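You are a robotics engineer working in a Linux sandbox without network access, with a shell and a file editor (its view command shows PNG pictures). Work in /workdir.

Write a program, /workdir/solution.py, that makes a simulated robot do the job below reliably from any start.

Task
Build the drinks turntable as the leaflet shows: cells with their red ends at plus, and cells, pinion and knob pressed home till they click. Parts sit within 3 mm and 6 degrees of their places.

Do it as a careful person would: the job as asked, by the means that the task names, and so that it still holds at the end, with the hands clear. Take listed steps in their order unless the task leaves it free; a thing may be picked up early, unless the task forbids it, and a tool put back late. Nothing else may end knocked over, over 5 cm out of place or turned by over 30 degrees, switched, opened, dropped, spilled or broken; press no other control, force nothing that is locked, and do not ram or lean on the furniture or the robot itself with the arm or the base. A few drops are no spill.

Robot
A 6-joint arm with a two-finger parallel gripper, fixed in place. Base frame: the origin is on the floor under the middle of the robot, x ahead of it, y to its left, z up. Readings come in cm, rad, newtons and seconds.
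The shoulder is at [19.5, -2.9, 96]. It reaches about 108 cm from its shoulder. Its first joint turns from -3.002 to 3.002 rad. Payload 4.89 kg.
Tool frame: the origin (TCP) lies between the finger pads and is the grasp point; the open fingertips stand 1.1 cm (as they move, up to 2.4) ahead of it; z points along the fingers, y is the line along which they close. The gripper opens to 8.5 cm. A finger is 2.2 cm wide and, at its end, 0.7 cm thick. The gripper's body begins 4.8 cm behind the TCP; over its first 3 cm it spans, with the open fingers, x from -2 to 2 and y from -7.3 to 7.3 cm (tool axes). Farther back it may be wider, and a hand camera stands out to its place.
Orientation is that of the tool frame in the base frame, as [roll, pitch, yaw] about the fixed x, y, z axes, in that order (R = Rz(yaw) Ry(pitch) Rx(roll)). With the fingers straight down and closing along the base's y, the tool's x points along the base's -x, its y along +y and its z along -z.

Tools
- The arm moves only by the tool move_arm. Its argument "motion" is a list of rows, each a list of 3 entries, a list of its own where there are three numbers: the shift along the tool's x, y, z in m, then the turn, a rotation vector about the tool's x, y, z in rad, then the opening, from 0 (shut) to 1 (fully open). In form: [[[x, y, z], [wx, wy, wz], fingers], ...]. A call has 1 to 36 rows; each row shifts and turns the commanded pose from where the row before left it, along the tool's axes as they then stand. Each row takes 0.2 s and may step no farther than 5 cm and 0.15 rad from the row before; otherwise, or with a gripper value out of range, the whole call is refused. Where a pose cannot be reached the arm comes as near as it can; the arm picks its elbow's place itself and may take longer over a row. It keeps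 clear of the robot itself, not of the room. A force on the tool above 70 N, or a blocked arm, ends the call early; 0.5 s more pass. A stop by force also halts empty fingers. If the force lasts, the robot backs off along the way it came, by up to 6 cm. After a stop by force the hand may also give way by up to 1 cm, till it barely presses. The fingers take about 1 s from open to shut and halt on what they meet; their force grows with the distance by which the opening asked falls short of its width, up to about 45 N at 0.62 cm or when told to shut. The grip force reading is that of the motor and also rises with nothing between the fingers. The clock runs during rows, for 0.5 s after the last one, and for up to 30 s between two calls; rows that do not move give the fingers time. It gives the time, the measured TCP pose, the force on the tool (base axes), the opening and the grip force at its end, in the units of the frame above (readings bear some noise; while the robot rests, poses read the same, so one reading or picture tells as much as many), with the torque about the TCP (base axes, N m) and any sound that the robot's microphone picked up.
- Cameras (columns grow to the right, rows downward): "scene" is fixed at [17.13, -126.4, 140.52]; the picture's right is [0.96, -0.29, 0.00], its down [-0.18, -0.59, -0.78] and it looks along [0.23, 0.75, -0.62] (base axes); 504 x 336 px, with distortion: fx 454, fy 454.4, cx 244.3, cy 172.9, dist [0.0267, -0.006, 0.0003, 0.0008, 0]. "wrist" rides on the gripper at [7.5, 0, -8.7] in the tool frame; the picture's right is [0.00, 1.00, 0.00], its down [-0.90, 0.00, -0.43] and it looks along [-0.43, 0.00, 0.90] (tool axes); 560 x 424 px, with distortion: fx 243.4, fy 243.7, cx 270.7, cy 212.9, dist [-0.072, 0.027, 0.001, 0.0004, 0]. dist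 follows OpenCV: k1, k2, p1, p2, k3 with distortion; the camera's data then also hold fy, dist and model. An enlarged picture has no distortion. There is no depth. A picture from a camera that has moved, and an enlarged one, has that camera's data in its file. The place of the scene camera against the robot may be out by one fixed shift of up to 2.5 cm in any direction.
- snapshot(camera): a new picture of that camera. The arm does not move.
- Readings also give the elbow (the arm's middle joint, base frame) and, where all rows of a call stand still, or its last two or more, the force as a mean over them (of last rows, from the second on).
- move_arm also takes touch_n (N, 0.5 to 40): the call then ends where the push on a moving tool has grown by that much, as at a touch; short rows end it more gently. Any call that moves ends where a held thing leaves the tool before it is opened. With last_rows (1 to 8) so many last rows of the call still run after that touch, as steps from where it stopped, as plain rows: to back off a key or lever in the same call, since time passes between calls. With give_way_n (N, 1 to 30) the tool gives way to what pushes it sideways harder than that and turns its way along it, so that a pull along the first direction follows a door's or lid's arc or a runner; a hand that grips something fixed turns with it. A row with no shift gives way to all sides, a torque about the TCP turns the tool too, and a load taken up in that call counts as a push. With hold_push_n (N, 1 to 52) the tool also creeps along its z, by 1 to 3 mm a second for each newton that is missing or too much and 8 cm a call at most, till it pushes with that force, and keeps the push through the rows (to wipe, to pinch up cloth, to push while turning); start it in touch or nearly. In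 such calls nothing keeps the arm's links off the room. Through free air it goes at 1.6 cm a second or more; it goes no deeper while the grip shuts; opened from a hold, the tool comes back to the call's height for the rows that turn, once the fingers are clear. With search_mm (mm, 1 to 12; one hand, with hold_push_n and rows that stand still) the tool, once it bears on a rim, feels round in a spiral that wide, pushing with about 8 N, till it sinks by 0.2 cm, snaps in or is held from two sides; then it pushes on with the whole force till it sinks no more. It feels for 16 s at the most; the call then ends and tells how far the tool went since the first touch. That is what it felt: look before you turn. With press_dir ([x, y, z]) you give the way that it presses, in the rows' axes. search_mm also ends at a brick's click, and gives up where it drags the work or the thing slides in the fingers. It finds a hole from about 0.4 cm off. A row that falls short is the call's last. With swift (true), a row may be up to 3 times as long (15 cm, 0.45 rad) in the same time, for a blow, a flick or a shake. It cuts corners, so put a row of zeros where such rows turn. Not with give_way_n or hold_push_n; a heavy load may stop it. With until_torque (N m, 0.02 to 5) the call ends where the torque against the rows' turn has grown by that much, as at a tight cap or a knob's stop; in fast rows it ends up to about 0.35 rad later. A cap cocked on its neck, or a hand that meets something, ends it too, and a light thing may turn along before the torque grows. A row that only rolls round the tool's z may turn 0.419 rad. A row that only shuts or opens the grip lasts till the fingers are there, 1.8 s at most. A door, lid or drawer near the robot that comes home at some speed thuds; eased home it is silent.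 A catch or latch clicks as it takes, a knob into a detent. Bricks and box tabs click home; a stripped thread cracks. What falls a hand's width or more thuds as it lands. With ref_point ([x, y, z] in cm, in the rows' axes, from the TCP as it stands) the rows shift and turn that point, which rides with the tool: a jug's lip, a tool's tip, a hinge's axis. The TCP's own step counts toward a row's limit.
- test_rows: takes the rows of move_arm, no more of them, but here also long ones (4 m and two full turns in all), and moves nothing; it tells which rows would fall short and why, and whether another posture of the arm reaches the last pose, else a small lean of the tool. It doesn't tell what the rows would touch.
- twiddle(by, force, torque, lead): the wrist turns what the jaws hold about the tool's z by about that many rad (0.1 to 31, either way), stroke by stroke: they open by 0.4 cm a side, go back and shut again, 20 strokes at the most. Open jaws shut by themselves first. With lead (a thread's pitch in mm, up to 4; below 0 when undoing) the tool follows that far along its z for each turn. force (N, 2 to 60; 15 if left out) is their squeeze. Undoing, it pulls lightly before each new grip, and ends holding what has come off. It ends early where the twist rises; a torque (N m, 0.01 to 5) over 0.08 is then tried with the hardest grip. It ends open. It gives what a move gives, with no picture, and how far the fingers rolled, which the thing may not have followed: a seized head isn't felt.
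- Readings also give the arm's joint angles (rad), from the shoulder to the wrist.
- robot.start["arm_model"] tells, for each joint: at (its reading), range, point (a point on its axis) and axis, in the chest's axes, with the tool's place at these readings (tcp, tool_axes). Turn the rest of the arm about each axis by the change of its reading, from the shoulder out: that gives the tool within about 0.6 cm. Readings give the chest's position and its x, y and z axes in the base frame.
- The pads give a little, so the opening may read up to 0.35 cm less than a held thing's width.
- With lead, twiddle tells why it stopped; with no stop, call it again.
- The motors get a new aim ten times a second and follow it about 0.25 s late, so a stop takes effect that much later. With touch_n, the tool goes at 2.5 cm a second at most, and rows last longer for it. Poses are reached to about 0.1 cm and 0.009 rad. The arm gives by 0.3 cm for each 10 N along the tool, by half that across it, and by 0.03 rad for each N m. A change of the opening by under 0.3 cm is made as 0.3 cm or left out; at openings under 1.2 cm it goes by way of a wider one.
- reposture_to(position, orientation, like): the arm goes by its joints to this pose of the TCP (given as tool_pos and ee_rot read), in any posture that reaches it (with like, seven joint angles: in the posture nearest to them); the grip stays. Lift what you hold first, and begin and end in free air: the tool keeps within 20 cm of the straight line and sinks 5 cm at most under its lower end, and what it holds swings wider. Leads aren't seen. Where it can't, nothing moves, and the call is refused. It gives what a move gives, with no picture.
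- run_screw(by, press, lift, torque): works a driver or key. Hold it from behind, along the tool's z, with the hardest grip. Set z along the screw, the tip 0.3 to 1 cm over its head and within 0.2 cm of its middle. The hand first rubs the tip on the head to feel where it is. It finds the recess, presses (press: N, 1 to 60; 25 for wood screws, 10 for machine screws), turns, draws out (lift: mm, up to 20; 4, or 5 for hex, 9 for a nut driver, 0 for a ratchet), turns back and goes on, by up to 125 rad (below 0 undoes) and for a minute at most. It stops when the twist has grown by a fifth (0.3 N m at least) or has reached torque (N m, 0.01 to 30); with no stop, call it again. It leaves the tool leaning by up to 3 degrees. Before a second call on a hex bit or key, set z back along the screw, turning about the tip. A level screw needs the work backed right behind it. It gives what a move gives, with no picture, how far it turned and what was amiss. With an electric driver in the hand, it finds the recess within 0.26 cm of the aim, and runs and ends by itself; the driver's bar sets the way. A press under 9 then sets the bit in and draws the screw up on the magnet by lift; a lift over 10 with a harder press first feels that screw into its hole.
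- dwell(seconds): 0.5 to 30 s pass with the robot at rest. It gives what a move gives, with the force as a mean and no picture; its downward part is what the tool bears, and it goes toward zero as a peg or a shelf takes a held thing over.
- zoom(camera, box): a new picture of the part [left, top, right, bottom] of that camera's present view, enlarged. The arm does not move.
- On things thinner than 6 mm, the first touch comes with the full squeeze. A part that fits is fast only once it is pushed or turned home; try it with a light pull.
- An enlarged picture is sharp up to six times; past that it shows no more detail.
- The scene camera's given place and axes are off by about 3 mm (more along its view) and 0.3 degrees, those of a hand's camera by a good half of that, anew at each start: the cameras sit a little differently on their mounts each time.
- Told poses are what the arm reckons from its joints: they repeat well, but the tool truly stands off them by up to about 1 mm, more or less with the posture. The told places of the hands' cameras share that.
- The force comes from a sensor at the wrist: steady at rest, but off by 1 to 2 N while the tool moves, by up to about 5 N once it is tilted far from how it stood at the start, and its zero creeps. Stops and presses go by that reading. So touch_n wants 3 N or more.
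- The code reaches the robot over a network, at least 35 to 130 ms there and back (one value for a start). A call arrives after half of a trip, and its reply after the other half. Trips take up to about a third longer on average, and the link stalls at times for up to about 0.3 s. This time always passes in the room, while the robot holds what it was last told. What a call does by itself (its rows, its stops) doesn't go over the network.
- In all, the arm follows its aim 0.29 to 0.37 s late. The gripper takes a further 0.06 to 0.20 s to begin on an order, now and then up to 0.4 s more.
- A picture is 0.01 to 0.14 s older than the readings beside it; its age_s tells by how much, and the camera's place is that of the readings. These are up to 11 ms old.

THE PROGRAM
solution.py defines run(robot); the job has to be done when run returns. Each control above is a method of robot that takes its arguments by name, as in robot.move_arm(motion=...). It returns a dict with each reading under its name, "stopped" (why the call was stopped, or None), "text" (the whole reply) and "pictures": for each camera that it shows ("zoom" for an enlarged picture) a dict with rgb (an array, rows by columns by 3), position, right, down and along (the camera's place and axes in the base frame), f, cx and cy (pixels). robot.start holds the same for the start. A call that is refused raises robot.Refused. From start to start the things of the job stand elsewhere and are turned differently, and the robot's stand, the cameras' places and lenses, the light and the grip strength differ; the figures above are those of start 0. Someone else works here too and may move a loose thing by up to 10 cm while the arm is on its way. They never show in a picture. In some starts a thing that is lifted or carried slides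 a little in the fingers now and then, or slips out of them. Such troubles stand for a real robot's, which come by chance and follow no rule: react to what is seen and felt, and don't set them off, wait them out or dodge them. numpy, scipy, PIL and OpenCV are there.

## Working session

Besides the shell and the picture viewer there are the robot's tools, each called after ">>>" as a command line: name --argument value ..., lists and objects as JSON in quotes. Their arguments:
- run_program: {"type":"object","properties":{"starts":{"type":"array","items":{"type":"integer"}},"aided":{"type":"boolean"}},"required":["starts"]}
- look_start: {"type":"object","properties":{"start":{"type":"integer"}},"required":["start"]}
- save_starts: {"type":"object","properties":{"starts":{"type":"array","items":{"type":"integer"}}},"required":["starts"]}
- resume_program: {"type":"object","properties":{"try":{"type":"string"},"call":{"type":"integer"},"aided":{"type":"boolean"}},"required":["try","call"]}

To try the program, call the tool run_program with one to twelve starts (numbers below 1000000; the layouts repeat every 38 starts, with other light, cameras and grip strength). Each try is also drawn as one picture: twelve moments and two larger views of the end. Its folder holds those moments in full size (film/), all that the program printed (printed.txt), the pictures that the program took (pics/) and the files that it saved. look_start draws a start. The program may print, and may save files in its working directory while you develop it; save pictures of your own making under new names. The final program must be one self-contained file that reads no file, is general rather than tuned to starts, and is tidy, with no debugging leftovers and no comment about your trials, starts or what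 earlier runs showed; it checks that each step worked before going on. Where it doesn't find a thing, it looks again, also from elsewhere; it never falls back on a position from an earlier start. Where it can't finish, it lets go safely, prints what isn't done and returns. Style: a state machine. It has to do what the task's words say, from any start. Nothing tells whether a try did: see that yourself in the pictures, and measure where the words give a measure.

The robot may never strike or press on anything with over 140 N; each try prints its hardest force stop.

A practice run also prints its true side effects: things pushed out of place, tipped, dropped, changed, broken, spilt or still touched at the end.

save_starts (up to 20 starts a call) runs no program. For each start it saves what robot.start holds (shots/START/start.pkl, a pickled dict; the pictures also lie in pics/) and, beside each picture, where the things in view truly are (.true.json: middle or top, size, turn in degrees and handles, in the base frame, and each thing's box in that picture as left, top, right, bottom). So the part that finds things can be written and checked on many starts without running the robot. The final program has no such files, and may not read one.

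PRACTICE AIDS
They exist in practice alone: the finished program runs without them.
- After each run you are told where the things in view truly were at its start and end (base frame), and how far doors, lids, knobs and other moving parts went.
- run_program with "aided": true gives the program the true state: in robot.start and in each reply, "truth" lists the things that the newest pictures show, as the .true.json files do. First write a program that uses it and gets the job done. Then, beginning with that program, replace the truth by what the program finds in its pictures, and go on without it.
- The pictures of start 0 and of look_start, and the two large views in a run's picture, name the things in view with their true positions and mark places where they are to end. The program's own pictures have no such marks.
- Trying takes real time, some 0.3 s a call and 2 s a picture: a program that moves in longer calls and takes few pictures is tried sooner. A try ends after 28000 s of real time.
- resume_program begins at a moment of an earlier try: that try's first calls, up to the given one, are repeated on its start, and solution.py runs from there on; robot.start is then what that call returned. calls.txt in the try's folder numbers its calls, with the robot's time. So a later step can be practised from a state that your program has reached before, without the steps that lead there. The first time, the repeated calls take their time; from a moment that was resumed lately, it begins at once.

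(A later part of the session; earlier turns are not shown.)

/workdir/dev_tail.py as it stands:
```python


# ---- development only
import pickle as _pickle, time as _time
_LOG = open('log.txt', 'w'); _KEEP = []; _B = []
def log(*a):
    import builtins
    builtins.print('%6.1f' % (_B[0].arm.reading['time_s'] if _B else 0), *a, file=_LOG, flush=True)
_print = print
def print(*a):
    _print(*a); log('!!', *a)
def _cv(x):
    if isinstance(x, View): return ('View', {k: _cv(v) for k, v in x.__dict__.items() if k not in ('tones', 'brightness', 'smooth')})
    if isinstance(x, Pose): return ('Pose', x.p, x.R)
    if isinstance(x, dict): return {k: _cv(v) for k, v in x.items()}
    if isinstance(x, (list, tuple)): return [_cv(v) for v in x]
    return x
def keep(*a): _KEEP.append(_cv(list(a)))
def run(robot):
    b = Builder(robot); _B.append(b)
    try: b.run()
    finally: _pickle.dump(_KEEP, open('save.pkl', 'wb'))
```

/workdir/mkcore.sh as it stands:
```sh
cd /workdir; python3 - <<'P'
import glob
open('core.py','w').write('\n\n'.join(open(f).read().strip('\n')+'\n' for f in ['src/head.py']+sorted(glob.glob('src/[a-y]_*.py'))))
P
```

```bash
cd /workdir && ls -la . src src_v1 && cat mk.sh && wc -l src/* src_v1/*
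```

```text
.:
total 272
drwxr-xr-x 10 agent agent  4096 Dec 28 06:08 .
drwxr-xr-x 22 root  root   4096 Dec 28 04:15 ..
-rw-r--r--  1 agent agent 86314 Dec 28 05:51 core.py
-rw-r--r--  1 agent agent   822 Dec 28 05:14 dev_tail.py
-rw-r--r--  1 agent agent  1334 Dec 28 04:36 devtools.py
-rw-r--r--  1 agent agent  6543 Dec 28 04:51 exp2.py
-rw-r--r--  1 agent agent  3708 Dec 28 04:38 exp_common.py
-rw-r--r--  1 agent agent  2778 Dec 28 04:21 lib0.py
-rw-r--r--  1 agent agent   173 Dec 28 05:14 mk.sh
-rw-r--r--  1 agent agent   176 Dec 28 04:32 mkcore.sh
-rw-r--r--  1 agent agent   700 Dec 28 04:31 mont.py
drwxr-xr-x  2 agent agent  4096 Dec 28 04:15 pics
drwxr-xr-x 45 agent agent  4096 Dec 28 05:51 runs
drwxr-xr-x 40 agent agent  4096 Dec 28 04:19 shots
-rw-r--r--  1 agent agent 87136 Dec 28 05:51 solution.py
drwxr-xr-x  2 agent agent  4096 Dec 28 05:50 src
drwxr-xr-x  2 agent agent  4096 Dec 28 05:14 src_v0
drwxr-xr-x  2 agent agent  4096 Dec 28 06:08 src_v1
drwxr-xr-x  3 agent agent  4096 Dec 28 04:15 start0
-rw-r--r--  1 agent agent   658 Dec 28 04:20 stitch.py
-rw-r--r--  1 agent agent  1448 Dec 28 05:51 summ.py
-rw-r--r--  1 agent agent   996 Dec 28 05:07 t_find.py
-rw-r--r--  1 agent agent   720 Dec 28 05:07 t_room.py
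drwxr-xr-x  2 agent agent  4096 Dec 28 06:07 tmp
-rw-r--r--  1 agent agent  2693 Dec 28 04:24 tri.py

src:
total 120
drwxr-xr-x  2 agent agent  4096 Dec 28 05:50 .
drwxr-xr-x 10 agent agent  4096 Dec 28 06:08 ..
-rw-r--r--  1 agent agent  2924 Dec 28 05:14 a_geometry.py
-rw-r--r--  1 agent agent  8838 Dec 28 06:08 b_arm.py
-rw-r--r--  1 agent agent 11953 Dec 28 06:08 c_view.py
-rw-r--r--  1 agent agent  7959 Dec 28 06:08 d_base.py
-rw-r--r--  1 agent agent  7745 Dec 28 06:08 e_shapes.py
-rw-r--r--  1 agent agent  4664 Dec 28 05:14 f_eyes.py
-rw-r--r--  1 agent agent  5085 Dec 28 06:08 g_finder.py
-rw-r--r--  1 agent agent  5191 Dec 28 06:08 h_room.py
-rw-r--r--  1 agent agent   737 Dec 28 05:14 head.py
-rw-r--r--  1 agent agent  9974 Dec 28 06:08 i_parts.py
-rw-r--r--  1 agent agent 26213 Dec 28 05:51 j_builder.py

src_v1:
total 112
drwxr-xr-x  2 agent agent  4096 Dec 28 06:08 .
drwxr-xr-x 10 agent agent  4096 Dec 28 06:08 ..
-rw-r--r--  1 agent agent  2924 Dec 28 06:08 a_geometry.py
-rw-r--r--  1 agent agent  7930 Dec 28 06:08 b_arm.py
-rw-r--r--  1 agent agent 11456 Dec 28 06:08 c_view.py
-rw-r--r--  1 agent agent  8071 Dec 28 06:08 d_base.py
-rw-r--r--  1 agent agent  7634 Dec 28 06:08 e_shapes.py
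-rw-r--r--  1 agent agent  4664 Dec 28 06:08 f_eyes.py
-rw-r--r--  1 agent agent  4732 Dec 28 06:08 g_finder.py
-rw-r--r--  1 agent agent  4620 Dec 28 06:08 h_room.py
-rw-r--r--  1 agent agent   737 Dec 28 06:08 head.py
-rw-r--r--  1 agent agent  7313 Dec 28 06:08 i_parts.py
-rw-r--r--  1 agent agent 26213 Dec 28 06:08 j_builder.py
cd /workdir; sh mkcore.sh; cat core.py dev_tail.py > solution.py; python3 -m pyflakes solution.py 2>/dev/null; python3 -c "import ast;ast.parse(open('solution.py').read())"
   110 src/a_geometry.py
   194 src/b_arm.py
   257 src/c_view.py
   164 src/d_base.py
   151 src/e_shapes.py
   105 src/f_eyes.py
   114 src/g_finder.py
   108 src/h_room.py
    21 src/head.py
   238 src/i_parts.py
   536 src/j_builder.py
   110 src_v1/a_geometry.py
   176 src_v1/b_arm.py
   241 src_v1/c_view.py
   167 src_v1/d_base.py
   149 src_v1/e_shapes.py
   105 src_v1/f_eyes.py
   106 src_v1/g_finder.py
    99 src_v1/h_room.py
    21 src_v1/head.py
   181 src_v1/i_parts.py
   536 src_v1/j_builder.py
  3889 total
```

```bash
cd /workdir && cat src/head* src/a_* src/b_* 2>/dev/null
```

```text
"""Builds the drinks turntable in the leaflet's order: cells, gears, rollers, platter, knob.

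The hand's camera finds the base and the parts and fits their outlines. Each part is measured
again in the fingers, lowered into its seat by feel, pressed till it clicks where it has to,
and checked by sight before the next one. Builder, at the end, is the state machine.
"""
import copy
import enum
import functools
import itertools
from dataclasses import dataclass

import cv2
import numpy as np
from scipy.optimize import least_squares
from scipy.sparse.csgraph import connected_components
from scipy.spatial.transform import Rotation


class Setback(Exception):
    """A step did not work out. The message tells what was seen or felt."""
# ---------------------------------------------------------------- geometry (cm, rad)

UP = np.array([0.0, 0.0, 1.0])


def unit(v):
    v = np.asarray(v, float)
    return v / np.linalg.norm(v, axis=-1, keepdims=True)


def wrap(angle):
    return (angle + np.pi) % (2 * np.pi) - np.pi


def level(heading):
    """The horizontal unit vector of a heading."""
    return np.array([np.cos(heading), np.sin(heading), 0.0])


def heading_of(v):
    return float(np.arctan2(v[1], v[0]))


def turn(rotvec):
    return Rotation.from_rotvec(rotvec).as_matrix()


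def rotvec_of(matrix):
    return Rotation.from_matrix(matrix).as_rotvec()


def angle_between(a, b):
    return float(np.arctan2(np.linalg.norm(np.cross(a, b)), np.dot(a, b)))


def swing(a, b):
    """The rotation vector of the shortest turn that takes direction a to direction b."""
    axis = np.cross(a, b)
    if np.linalg.norm(axis) < 1e-9:
        return np.zeros(3) if np.dot(a, b) > 0 else np.pi * across(a)[0]
    return unit(axis) * angle_between(a, b)


def across(axis):
    """Two unit vectors that make a right-handed frame with the axis."""
    e1 = unit(np.cross(np.eye(3)[np.argmin(np.abs(axis))], axis))
    return e1, np.cross(axis, e1)


def flat_distance(a, b):
    return float(np.hypot(a[0] - b[0], a[1] - b[1]))


def headings(count):
    return np.arange(count) * 2 * np.pi / count


def hand_down(heading, pitch=0.0):
    """Tool axes with the fingers down and the camera towards the heading.

    A positive pitch leans the fingertips towards the camera's side.
    """
    x = level(heading)
    return np.column_stack([x, np.cross(-UP, x), -UP]) @ turn([0, pitch, 0])


class Pose:
    """A place p with axes R (its columns)."""

    def __init__(self, p, R=None):
        self.p = np.array(p, float)
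        self.R = np.eye(3) if R is None else np.array(R, float)

    def __call__(self, points):
        return np.asarray(points, float) @ self.R.T + self.p

    def __matmul__(self, other):
        return Pose(self(other.p), self.R @ other.R)

    def inverse(self):
        return Pose(-self.R.T @ self.p, self.R.T)

    def shifted(self, shift):
        return Pose(self.p + shift, self.R)

    def turned(self, rotvec, pivot):
        rotation = turn(rotvec)
        return Pose(pivot + rotation @ (self.p - pivot), rotation @ self.R)

    def towards(self, other, share):
        return Pose(self.p + share * (other.p - self.p), self.R @ turn(share * rotvec_of(self.R.T @ other.R)))

    def angle_to(self, other):
        return float(np.linalg.norm(rotvec_of(self.R.T @ other.R)))

    def at_height(self, z):
        return Pose([self.p[0], self.p[1], z], self.R)

    @property
    def axis(self):
        return self.R[:, 2]

    @property
    def heading(self):
        return heading_of(self.R[:, 0])


def along_axis(p, axis):
    """A pose whose z lies along the axis."""
    return Pose(p, turn(swing(UP, unit(axis))))
# ---------------------------------------------------------------- the arm

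FULL_OPENING = 8.5
FINGER_HALF_WIDTH = 1.1
LEAST_STRETCH = 23.0


def tip_reach(opening):
    """How far the fingertips stand ahead of the TCP at this opening."""
    return float(np.interp(opening, [0, 1.2, 2.4, 3.5, 5.0, 7.0, 8.5],
                           [2.41, 2.44, 2.39, 2.30, 2.09, 1.63, 1.08]))


def hand_boxes(opening):
    """The low and the high corners, in tool axes, of boxes round the gripper and its fingers."""
    tip, gap = tip_reach(opening), opening / 2
    boxes = [([-3.8, -7.3, -16], [3.8, 7.3, -7.8]), ([-2, -7.3, -7.8], [2, 7.3, -4.8])]
    for x, inner, outer, front, back in ((FINGER_HALF_WIDTH + 0.03, -0.01, 0.8, 0.03, -3.9),
                                         (0.8, 0.7, 1.7, -0.9, -3.9), (2, 0.3, 3.2, -3.7, -7.4)):
        for side in (1, -1):
            y = sorted([side * (gap + inner), side * (gap + outer)])
            boxes.append(([-x, y[0], tip + back], [x, y[1], tip + front]))
    return np.array(boxes, float)


class Kinematics:
    """Tells which tool poses the arm can take with its wrist pointing down."""

    def __init__(self, start):
        model = start['arm_model']
        point, axis = np.array(model['point']), np.array(model['axis'])
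        tool_z = np.array(model['tool_axes'][2])

        def in_plane(v):
            return np.linalg.norm(v - axis[1] * (v @ axis[1]))

        self.origin = point[0] + start['chest position']
        self.span = in_plane(point[3] - point[1]) + in_plane(point[4] - point[3])
        self.side = (point[5] - point[0]) @ axis[1]
        self.wrist = abs((point[6] - point[5]) @ axis[5])
        self.hand = (np.array(model['tcp']) - point[5]) @ tool_z
        self.roll_limit = model['range'][6][1]

    def solve(self, pose):
        """The arm's stretch (cm), the heading of its plane and the last joint's angle."""
        centre = pose.p - self.hand * pose.axis - self.origin
        radius = max(np.hypot(*centre[:2]), self.side + 1)
        plane = heading_of(centre) - np.arcsin(self.side / radius)
        normal = level(plane + np.pi / 2)
        inward = unit(np.cross(normal, pose.axis))
        stretch = np.linalg.norm(centre + self.wrist * inward - self.side * normal)
        x = pose.R[:, 0]
        roll = np.arctan2(np.cross(inward, x) @ pose.axis, inward @ x)
        return stretch, plane, roll

    def can_reach(self, pose, spare=1.0):
        stretch, _, roll = self.solve(pose)
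        return LEAST_STRETCH + spare < stretch < self.span - spare and abs(roll) < self.roll_limit - spare / 4

    def towards_robot(self, point):
        """The heading at which the last joint stands in the middle of its range."""
        return self.solve(Pose(point, hand_down(0)))[1] + np.pi

    def leaned(self, pose, pivot, spare):
        """The pose, leaned about the pivot just enough for the arm to stretch to it."""
        stretch, plane, _ = self.solve(pose)
        axis = level(plane + np.pi / 2) * (1 if stretch < self.span / 2 else -1)
        for lean in np.arange(0, 0.9, 0.01):
            tried = pose.turned(lean * axis, pivot)
            if LEAST_STRETCH + spare < self.solve(tried)[0] < self.span - spare:
                break
        return tried

    def split(self, pose):
        """A tool's axes as a lean and a heading that is unwrapped like the last joint."""
        lean = swing(-UP, pose.axis)
        heading = heading_of(turn(-lean) @ pose.R[:, 0])
        _, plane, roll = self.solve(pose)
        middle = plane + np.pi - roll
        return lean, middle + wrap(heading - middle)

    def line(self, start, goal, step=4.0):
        """Poses on the straight line from start to goal that the arm can take."""
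        lean0, heading0 = self.split(start)
        lean1, heading1 = self.split(goal)
        angle = abs(heading1 - heading0) + np.linalg.norm(lean1 - lean0)
        count = int(np.ceil(max(np.linalg.norm(goal.p - start.p), 30 * angle, 1e-6) / step))
        poses = [Pose(start.p + t * (goal.p - start.p),
                      turn(lean0 + t * (lean1 - lean0)) @ hand_down(heading0 + t * (heading1 - heading0)))
                 for t in np.arange(1, count + 1) / count]
        return [self.leaned(pose, pose.p, 0.5) for pose in poses]


class Arm:
    """Moves the tool to poses in the base frame and keeps the latest readings.

    aim is the pose that the robot was last told to take, width the opening asked of it.
    """

    def __init__(self, robot):
        self.robot = robot
        self.kinematics = Kinematics(robot.start)
        self.reading = robot.start
        self.aim = self.pose
        self.width = FULL_OPENING
        self.clicks = 0

    @property
    def pose(self):
        axes = Rotation.from_euler('xyz', self.reading['ee_rot']).as_matrix()
        return Pose(self.reading['tool_pos'], axes)

    @property
    def force(self):
        return np.array(self.reading['contact_force'], float)

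    @property
    def opening(self):
        return self.reading['opening']

    def follow(self, poses, touch=None):
        """Sends the poses as rows. With touch (N), tells whether the tool met something."""
        if not all(self.kinematics.can_reach(pose, 0.1) for pose in poses):
            raise Setback('the way leads out of the arm\'s reach')
        way = [self.aim]
        for pose in poses:
            last = way[-1]
            count = 1 + int(max(np.linalg.norm(pose.p - last.p) / 4.9, last.angle_to(pose) / 0.145))
            way += [last.towards(pose, k / count) for k in range(1, count + 1)]
        fingers = float(np.clip(self.width / FULL_OPENING, 0, 1))
        for first in range(0, len(way) - 1, 36):
            part = way[first:first + 37]
            steps = [a.inverse() @ b for a, b in zip(part, part[1:])]
            rows = [[(s.p / 100).tolist(), rotvec_of(s.R).tolist(), fingers] for s in steps]
            self.reading = self.robot.move_arm(motion=rows, **({'touch_n': touch} if touch else {}))
            self.aim = part[-1]
            self.clicks += sum(line.startswith('heard') and ('snap' in line or 'click' in line)
                               for line in self.reading['text'].splitlines())
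            give = 1 + 0.07 * np.linalg.norm(self.force)
            astray = np.linalg.norm(self.pose.p - self.aim.p) > give or self.pose.angle_to(self.aim) > 0.05 * give
            if self.reading['stopped'] or astray:
                self.aim = self.pose
                if touch and self.reading['stopped']:
                    return True
                raise Setback(self.reading['stopped'] or 'the arm fell short of its aim')
        return False

    def move(self, *goals, step=4.0):
        """Moves through free air and comes to rest."""
        poses = [self.aim]
        for goal in goals:
            poses += self.kinematics.line(poses[-1], goal, step)
        self.follow(poses[1:] + [poses[-1]] * 2)
        self.aim = self.aim.towards(self.pose, 0.3)

    def rise(self, height, step=1.5):
        self.move(self.aim.shifted(height * UP), step=step)

    def nudge(self, shift, spin=(0, 0, 0)):
        self.follow([Pose(self.aim.p + shift, turn(spin) @ self.aim.R)] * 2)

    def close_in(self, goal, start, stop):
        """Comes down from start to stop cm over the goal, steering out what the joints lag by."""
        for turn_no, height in enumerate([*np.linspace(start, stop, 4), stop, stop, stop]):
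            miss = goal.p + height * UP - self.pose.p
            if turn_no >= 4 and np.hypot(*miss[:2]) < 0.06:
                break
            self.nudge(miss * [0.8, 0.8, 1], 0.5 * rotvec_of(goal.R @ self.pose.R.T))

    def feel_down(self, depth, touch=4.0):
        """Goes down slowly by depth or till the tool meets something; tells whether it did."""
        count = int(depth / 0.22) + 1
        return self.follow([self.aim.shifted(-depth * k / count * UP) for k in range(1, count + 1)], touch)

    def set_fingers(self, width):
        self.width = width
        self.follow([self.aim] * 2)

    def push_down(self, floor, limit):
        """Lowers the tool in small steps, giving way to side forces, till it pushes with limit(gap).

        floor: the tool's height with the part home. Returns the gap that is left to it.
        """
        zero = self.force
        for _ in range(60):
            gap, push = self.pose.p[2] - floor, self.force - zero
            if abs(push).max() > 2: log('   gap %.2f' % gap, push.round(1), self.clicks)
            if push[2] > limit(gap) or gap < -0.35:
                break
            side = np.sign(push[:2]) * np.maximum(np.abs(push[:2]) - 1, 0)
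            self.nudge(np.r_[np.clip(0.012 * side, -0.06, 0.06), -0.18 if push[2] < 14 else -0.25])
        if push[2] > 3:
            self.nudge((self.pose.p[2] - self.aim.p[2]) * UP)
        return gap
```

```bash
cd /workdir && cat src/c_* src/d_*
```

```text
# ---------------------------------------------------------------- pictures

DARK_LEVEL = 25


class View:
    """A picture with its camera's pose and lens."""

    def __init__(self, picture):
        self.rgb = np.ascontiguousarray(picture['rgb'])
        axes = np.column_stack([picture[k] for k in ('right', 'down', 'along')])
        self.told = Pose(picture['position'], Rotation.from_matrix(axes).as_matrix())
        self.camera = self.told
        self.tool = None
        self.opening = FULL_OPENING
        self.cast = np.zeros(3, np.float32)
        self.focal = np.array([picture['f'], picture.get('fy', picture['f'])], float)
        self.centre = np.array([picture['cx'], picture['cy']], float)
        self.dist = np.array(picture.get('dist', np.zeros(5)), float)
        self.size = np.array(self.rgb.shape[1::-1])

    def project(self, points):
        """Pixels of points in the base frame; far outside the picture for those out of view."""
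        q = (np.asarray(points, float) - self.camera.p) @ self.camera.R
        depth = np.maximum(q[..., 2], 1e-3)
        x, y = q[..., 0] / depth, q[..., 1] / depth
        if self.dist.any():
            k1, k2, p1, p2, k3 = self.dist
            r2 = np.minimum(x * x + y * y, 3.0)
            scale = 1 + r2 * (k1 + r2 * (k2 + r2 * k3))
            x, y = (x * scale + 2 * p1 * x * y + p2 * (r2 + 2 * x * x),
                    y * scale + p1 * (r2 + 2 * y * y) + 2 * p2 * x * y)
        return np.stack([x, y], -1) * self.focal + self.centre

    def inside(self, pixels, margin=0):
        return np.all((pixels >= margin) & (pixels <= self.size - 1 - margin), axis=-1)

    def rays(self, pixels):
        """The directions in which pixels look, in base axes."""
        pixels = np.asarray(pixels, float)
        lens = np.array([[self.focal[0], 0, self.centre[0]], [0, self.focal[1], self.centre[1]], [0, 0, 1]])
        xy = cv2.undistortPoints(pixels.reshape(-1, 1, 2), lens, self.dist).reshape(pixels.shape)
        return np.concatenate([xy, np.ones_like(xy[..., :1])], axis=-1) @ self.camera.R.T

    def on_plane(self, pixels, z):
        """The points at height z that pixels show."""
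        rays = self.rays(pixels)
        return self.camera.p + rays * (z - self.camera.p[2]) / np.minimum(rays[..., 2:], -1e-3)

    def sample(self, pixels, image=None):
        """The image's values at an array (rows, columns, 2) of pixels."""
        pixels = np.clip(pixels, -1e4, 1e4).astype(np.float32)
        return cv2.remap(self.rgb if image is None else image, pixels[..., 0], pixels[..., 1],
                         cv2.INTER_LINEAR, borderMode=cv2.BORDER_REPLICATE)

    def shrunk(self, factor):
        small = copy.copy(self)
        for cached in ('smooth', 'tones', 'brightness'):
            vars(small).pop(cached, None)
        small.rgb = cv2.resize(self.rgb, None, fx=1 / factor, fy=1 / factor, interpolation=cv2.INTER_AREA)
        small.focal, small.centre = self.focal / factor, (self.centre + 0.5) / factor - 0.5
        small.size = np.array(small.rgb.shape[1::-1])
        return small

    def seen_from(self, frame):
        """The same picture with its poses given in another frame."""
        view = copy.copy(self)
        view.camera, view.tool = frame.inverse() @ self.camera, frame.inverse() @ self.tool
        return view

    def colours(self, points):
        """The colours at an array (rows, columns, 3) of points: logarithms, without the cast."""
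        return np.log(self.sample(self.project(points)).astype(np.float32) + 10) - self.cast

    def scale_at(self, point):
        """Pixels to the centimetre at a point."""
        return self.focal[0] / max((point - self.camera.p) @ self.camera.axis, 1e-3)

    def smooth(self):
        return cv2.GaussianBlur(self.rgb.astype(np.float32), (0, 0), 0.8)

    def tones(self):
        """Colours on a scale on which an edge weighs much the same in light and in shade."""
        return np.log(self.smooth + DARK_LEVEL)

    def brightness(self):
        return self.tones.mean(axis=2)

    def behind_fingers(self, points):
        """Which of the points the hand hides from its own camera."""
        if self.tool is None:
            return np.zeros(np.shape(points)[:-1], bool)
        to_tool = self.tool.inverse()
        eye = to_tool(self.camera.p)
        rays = to_tool(points) - eye
        rays[np.abs(rays) < 1e-9] = 1e-9
        hidden = np.zeros(rays.shape[:-1], bool)
        for low, high in hand_boxes(self.opening):
            a, b = (low - eye) / rays, (high - eye) / rays
            enter, leave = np.minimum(a, b).max(axis=-1), np.maximum(a, b).min(axis=-1)
            hidden |= (enter < leave) & (enter < 1) & (leave > 0)
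        return hidden


# ---------------------------------------------------------------- fitting outlines to edges

EDGE_STEP = 0.5
EDGE_CONTRAST = 0.012


def polygon_outline(corners, spacing, trim=0.0):
    """Points and tangents along a chain of corners, without the last bit at each corner."""
    points, tangents = [], []
    for a, b in zip(corners[:-1], corners[1:]):
        a, b = np.array(a, float), np.array(b, float)
        length = np.linalg.norm(b - a) - 2 * trim
        count = max(1, round(length / spacing))
        direction = unit(b - a)
        points.append(a + direction * (trim + (np.arange(count)[:, None] + 0.5) * length / count))
        tangents.append(np.tile(direction, (count, 1)))
    return np.vstack(points), np.vstack(tangents)


def circle_outline(radius, z, spacing):
    count = int(np.clip(2 * np.pi * radius / spacing, 12, 160))
    a = (np.arange(count) + 0.5) * 2 * np.pi / count
    return (np.column_stack([radius * np.cos(a), radius * np.sin(a), np.full(count, z)]),
            np.column_stack([-np.sin(a), np.cos(a), np.zeros(count)]))


def joined(outlines):
    return tuple(np.vstack(column) for column in zip(*outlines))


def edge_strengths(view, pixels, normals, reach):
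    """The strength of the edges met on a line across each outline point, and their offsets."""
    steps = np.arange(-reach - 1, reach + 1.01, EDGE_STEP)
    line = pixels[:, None] + normals[:, None] * steps[:, None]
    along = normals[:, None, ::-1] * [1, -1]
    profile = sum(view.sample(line + k * along, view.smooth) for k in (-1.2, 0, 1.2)) / 3
    profile /= profile.mean(axis=1, keepdims=True) + DARK_LEVEL
    change = np.sqrt(np.mean((profile[:, 2:] - profile[:, :-2]) ** 2, axis=2)) / (2 * EDGE_STEP)
    return change, steps[1:-1]


def nearest_edges(view, pixels, normals, reach, contrast=EDGE_CONTRAST):
    """For each outline point the offset of the edge that suits it best, and that edge's weight."""
    change, steps = edge_strengths(view, pixels, normals, reach)
    left, middle, right = change[:, :-2], change[:, 1:-1], change[:, 2:]
    clear = np.where((middle >= left) & (middle > right), middle / (middle + 3 * contrast), 0)
    best = np.argmax(clear * np.exp(-0.5 * (steps[1:-1] / (0.8 * reach)) ** 2), axis=1)
    rows = np.arange(len(pixels))
    a, b, c = left[rows, best], middle[rows, best], right[rows, best]
    between = np.clip(0.5 * (a - c) / np.minimum(a - 2 * b + c, -1e-9), -0.5, 0.5)
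    return steps[1:-1][best] + EDGE_STEP * between, np.where(b > contrast, clear[rows, best], 0)


def drawn(view, pose, points, tangents):
    """An outline in the picture: the points that lie in it, their pixels and their normals."""
    pixels = view.project(pose(points))
    ahead = view.project(pose(points + 0.01 * tangents)) - pixels
    keep = view.inside(pixels, 3) & (np.linalg.norm(ahead, axis=1) > 1e-6)
    keep &= ~view.behind_fingers(pose(points))
    return points[keep], pixels[keep], unit(ahead[keep])[:, ::-1] * [1, -1]


def nudged(pose, motion):
    """A pose after a small shift and a small turn about its own place, in base axes."""
    return Pose(pose.p + motion[:3], turn(motion[3:]) @ pose.R)


def freedoms(shifts=(), turns=(), lever=(0, 0, 0)):
    """The small motions that a fit may use, as rows of a shift and a turn.

    lever: from the point that the turns are about to the pose's place.
    """
    return np.array([[*s, 0, 0, 0] for s in shifts] + [[*np.cross(t, lever), *t] for t in turns], float)


SHIFTING = freedoms(np.eye(3)[:2])
SHIFTING_FREELY = freedoms(np.eye(3))
SLIDING = freedoms(np.eye(3)[:2], [UP])
STANDING = freedoms(np.eye(3), [UP])


@dataclass
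class Fit:
    pose: Pose
    support: float
    count: int


def best_fit(fits):
    return max(fits, key=lambda fit: fit.support, default=Fit(None, 0.0, 0))


def fit_outline(views, outline, pose, free, reaches, tight=1.0, contrast=EDGE_CONTRAST):
    """Moves a pose along its freedoms until outline(view, pose) lies on the views' edges.

    The support is the share of the outline that ends within tight pixels of an edge.
    """
    support, count = 0.0, 0
    for reach in reaches:
        rates, offsets, weights = [], [], []
        for view in views:
            points, pixels, normals = drawn(view, pose, *outline(view, pose))
            if len(points) == 0:
                continue
            offset, weight = nearest_edges(view, pixels, normals, reach, contrast)
            moved = [view.project(nudged(pose, 1e-4 * f)(points)) - pixels for f in free]
            rates.append(np.einsum('fnk,nk->nf', np.array(moved), normals) / 1e-4)
            offsets.append(offset)
            weights.append(weight)
        if sum(map(len, offsets)) < 12:
            return Fit(pose, 0.0, 0)
        rates, offsets, weights = np.vstack(rates), np.concatenate(offsets), np.concatenate(weights)
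        step = np.zeros(len(free))
        for spread in max(0.2 * reach, 0.5) * np.array([3, 2, 1.4, 1, 1, 1]):
            w = weights / (1 + ((offsets - rates @ step) / spread) ** 2) ** 2
            normal = rates.T @ (rates * w[:, None])
            damping = 1e-3 * np.diag(np.diag(normal)) + 10 * np.eye(len(free))
            step = np.linalg.solve(normal + damping, rates.T @ (w * offsets))
        pose = nudged(pose, step @ free)
        count = len(offsets)
        support = float(np.mean((np.abs(offsets - rates @ step) < tight) & (weights > 0)))
    return Fit(pose, support, count)


def edge_maps(view, blur):
    """For each of eight directions, how clearly an edge runs across it at each pixel."""
    tones = cv2.GaussianBlur(view.tones, (0, 0), blur)
    gx, gy = cv2.Sobel(tones, -1, 1, 0) / 8, cv2.Sobel(tones, -1, 0, 1) / 8
    strengths = np.array([np.sqrt(np.mean((gx * np.cos(a) + gy * np.sin(a)) ** 2, axis=2))
                          for a in np.arange(8, dtype=np.float32) * np.float32(np.pi / 8)])
    crosswise = np.roll(strengths, 4, axis=0)
    return (strengths - crosswise) / (strengths + crosswise + 0.06 / np.hypot(blur, 1))


def slide_outline(view, outline, poses, slack):
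    """Slides each pose up to slack cm sideways till its outline meets edges; the best come first."""
    view = view.shrunk(max(1.0, slack * view.scale_at(poses[0].p) / 20))
    reach = int(slack * view.scale_at(poses[0].p)) + 1
    maps = np.pad(edge_maps(view, 1.2), ((0, 0), (reach, reach), (reach, reach)))
    results = []
    for pose in poses:
        _, pixels, normals = drawn(view, pose, *outline(view, pose))
        directions = np.round(np.arctan2(normals[:, 1], normals[:, 0]) * 8 / np.pi).astype(int) % 8
        total = np.zeros((2 * reach + 1, 2 * reach + 1), np.float32)
        for (u, v), direction in zip(np.round(pixels).astype(int), directions):
            total += maps[direction, v:v + 2 * reach + 1, u:u + 2 * reach + 1]
        row, column = np.unravel_index(np.argmax(total), total.shape)
        pixel = view.project(pose.p) + [column - reach, row - reach]
        results.append((float(total.max()) / (len(pixels) + 10), Pose(view.on_plane(pixel, pose.p[2]), pose.R)))
    return [pose for _, pose in sorted(results, key=lambda item: -item[0])]
# ---------------------------------------------------------------- the turntable's base
# Its frame: the origin is the middle of the deck, x points to the plus marks, -y along the tab.

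DECK_HEIGHT = 2.8
DECK_RADIUS = 9.0
TAB_HALF_WIDTH = 2.6
TAB_END = 14.2
MARK_X, MARK_Y = 2.08, 6.71
KNOB_SEAT = np.array([0, -12.0, 0])


def flat_pose(p, heading):
    return Pose(p, turn(heading * UP))


@functools.cache
def marks_outline():
    long, short = 0.52, 0.135
    arm = np.array([[short, -short, 0], [long, -short, 0], [long, short, 0], [short, short, 0]])
    plus = joined(polygon_outline(arm @ turn(k * np.pi / 2 * UP).T, 0.08, 0.06) for k in range(4))
    minus = polygon_outline([[-0.51, -0.125, 0], [0.51, -0.125, 0], [0.51, 0.125, 0],
                             [-0.51, 0.125, 0], [-0.51, -0.125, 0]], 0.08, 0.06)
    return joined((points + [side * MARK_X, end * MARK_Y, 0], tangents)
                  for side, (points, tangents) in ((1, plus), (-1, minus)) for end in (1, -1))


def silhouette(view, pose, points, tangents):
    """Edges of the base against the table: its foot on the camera's side, its top beyond."""
    facing = np.sum(np.cross(tangents, UP) * (pose.inverse()(view.camera.p) - points), axis=1) > 0
    return points + np.where(facing, -DECK_HEIGHT + 0.05, -0.1)[:, None] * UP, tangents


def tab_silhouette(view, pose):
    w = TAB_HALF_WIDTH
    corners = [[-w, -9.5, 0], [-w, -TAB_END, 0], [w, -TAB_END, 0], [w, -9.5, 0]]
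    return silhouette(view, pose, *polygon_outline(corners, 0.2, 0.5))


def base_silhouette(view, pose):
    points, tangents = circle_outline(DECK_RADIUS - 0.03, 0, 0.5)
    beside_tab = (points[:, 1] > 0) | (np.abs(points[:, 0]) > TAB_HALF_WIDTH + 0.8)
    return joined([silhouette(view, pose, points[beside_tab], tangents[beside_tab]), tab_silhouette(view, pose)])


@functools.cache
def base_points():
    """Points on the tops of the deck, the tab and all that stands on them."""
    def top(x0, x1, y0, y1, z, spacing=0.3):
        x, y = np.meshgrid(*(np.linspace(a, b, int((b - a) / spacing) + 2) for a, b in ((x0, x1), (y0, y1))))
        return np.column_stack([x.ravel(), y.ravel(), np.full(x.size, z)])

    deck = top(-9, 9, -9, 9, 0, 0.7)
    tops = [deck[np.hypot(deck[:, 0], deck[:, 1]) < DECK_RADIUS],
            top(-TAB_HALF_WIDTH, TAB_HALF_WIDTH, -TAB_END, -8.5, 0, 0.7)]
    holder = np.vstack([top(1.6, 2.2, 3.65, 5.75, 1.1), top(2.6, 2.8, 4.2, 5.2, 1.65)])
    tops += [holder * [x, y, 1] for x in (1, -1) for y in (1, -1)]
    fork = np.vstack([top(5.67, 6.02, -0.73, 0.73, 2.07), top(7.56, 7.91, -0.73, 0.73, 2.07)])
    tops += [fork @ turn((heading + np.pi / 4) * UP).T for heading in headings(4)]
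    shafts = ((0, 0, 0.39, 1.92), (3.5, 0, 0.3, 1.4), (6, 0, 0.25, 1.18), (0, -12, 0.3, 1.08))
    return np.vstack(tops + [top(x - r, x + r, y - r, y + r, z) for x, y, r, z in shafts])


def grid(centre, half, spacing):
    """Points (rows, columns, 3) on a level square round a centre."""
    steps = np.arange(-half, half + spacing / 2, spacing)
    x, y = np.meshgrid(steps, steps, indexing='ij')
    return np.asarray(centre, float) + np.stack([x, y, np.zeros_like(x)], -1)


def strongest(points, scores, apart, count):
    """The best-scoring points that lie at least a given distance apart."""
    scores, picked = scores.copy(), []
    while len(picked) < count and len(scores) and scores.max() > 0:
        best = np.argmax(scores)
        picked.append((points[best], float(scores[best])))
        scores[np.linalg.norm(points[:, :2] - points[best, :2], axis=1) < apart] = 0
    return picked


def dark_disc_scores(view, centres, radius, height, margin):
    """How well a dark disc whose top lies at each of the centres stands out from its ground."""
    scores = np.zeros(len(centres))
    normals = np.array([level(a) for a in headings(32)])
    seen = np.nonzero(view.inside(view.project(centres)))[0]
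    for part in np.array_split(seen, len(seen) // 8000 + 1) if len(seen) else []:
        c = centres[part, None]
        facing = np.sum((view.camera.p - c) * normals, axis=2) > radius
        drop = facing[..., None] * height * UP
        outer = view.project(c - drop + normals * (radius + margin))
        inner = view.project(c - drop + normals * (radius - margin))
        ground = view.sample(outer, view.brightness)
        step = np.minimum(ground - view.sample(inner, view.brightness),
                          ground - view.sample(view.project(c + normals * 0.7 * radius), view.brightness))
        scores[part] = np.mean(np.clip(step / 0.4, -0.5, 1) * view.inside(outer), axis=1)
    return scores


def tab_heading(view, centre):
    """The base's heading from where its dark tab sticks out, and how clearly it does."""
    axes = np.array([turn(heading * UP) for heading in headings(180)])

    def tone(xs, ys):
        points = np.array([[x, y, 0] for x in xs for y in ys])
        return view.sample(view.project(centre + np.einsum('hij,nj->hni', axes, points)), view.brightness)

    tab = np.quantile(tone((-2, -1, 1, 2), (-10, -11, -12.5, -13.5)), 0.8, axis=1)
    beside = np.mean(tone((-6, -4.5, -3.4, 3.4, 4.5, 6), (-10.5, -12, -13.5)), axis=1)
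    best = np.argmax(beside - tab)
    return headings(180)[best], float((beside - tab)[best])


def base_candidates(view, centres, spacing):
    """Rough poses of the base in a picture, the likeliest first."""
    scores = dark_disc_scores(view, centres, DECK_RADIUS, DECK_HEIGHT, max(0.5, 0.8 * spacing))
    found = []
    for centre, score in strongest(centres, scores, 8, 5):
        heading, clearness = tab_heading(view, centre)
        if score > 0.35:
            found.append((score + np.clip(clearness, 0, 0.4), flat_pose(centre, heading)))
    return [pose for _, pose in sorted(found, key=lambda item: -item[0])]


def fit_marks(view, pose):
    """The base's exact pose from the plus and minus marks on its deck."""
    reach = 0.2 * view.scale_at(pose.p)
    points, tangents = marks_outline()
    inner = points - 0.09 * np.cross(tangents, UP)
    outer = points + 0.15 * np.cross(tangents, UP)
    red = view.tones[..., 0]
    shifts = grid([0, 0, 0], 0.6, 0.06).reshape(-1, 1, 3)
    best = (-np.inf, pose)
    for spin in np.radians(np.arange(-4, 4.1, 0.5)):
        guess = nudged(pose, np.r_[0, 0, 0, spin * UP])
        step = (view.sample(view.project(guess(inner[::3]) + shifts), red)
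                - view.sample(view.project(guess(outer[::3]) + shifts), red))
        scores = np.clip(step, -0.25, 0.25).mean(axis=1)
        if scores.max() > best[0]:
            best = (scores.max(), guess.shifted(shifts[scores.argmax(), 0]))
    return fit_outline([view], lambda *_: (points, tangents), best[1], STANDING,
                       [reach, 0.6 * reach, 2.0, 2.0])


def fit_tab(view, pose):
    """The base's pose from the outline of its tab, for when the platter hides the marks."""
    tab = pose(KNOB_SEAT)
    guesses = [pose.turned(spin * UP, tab) for spin in np.arange(-0.15, 0.16, 0.03)]
    pose = slide_outline(view, tab_silhouette, guesses, 1.5)[0]
    scale = view.scale_at(tab)
    return fit_outline([view], tab_silhouette, pose, SLIDING, [0.2 * scale, 0.12 * scale, 4, 4], 0.06 * scale)


def refit_marks(view, pose):
    """The base's pose, shifted onto those of its marks that show beside the hand."""
    reach = 0.25 * view.scale_at(pose.p)
    return fit_outline([view], lambda *_: marks_outline(), pose, SHIFTING, [reach, reach / 2, 3, 2], 1.5)


def refit_knob_shaft(view, pose):
    """The base's pose, shifted onto the bright bevel of the knob's shaft."""
    bevel = joined([circle_outline(0.3, 0.97, 0.04), circle_outline(0.2, 1.08, 0.04)])
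    shaft = slide_outline(view, lambda *_: bevel, [pose @ Pose(KNOB_SEAT)], 0.3)[0]
    scale = view.scale_at(shaft.p)
    fit = fit_outline([view], lambda *_: bevel, shaft, SHIFTING, [0.04 * scale, 0.03 * scale, 2, 2], 1.5)
    return Fit(fit.pose @ Pose(-KNOB_SEAT), fit.support, fit.count)
```

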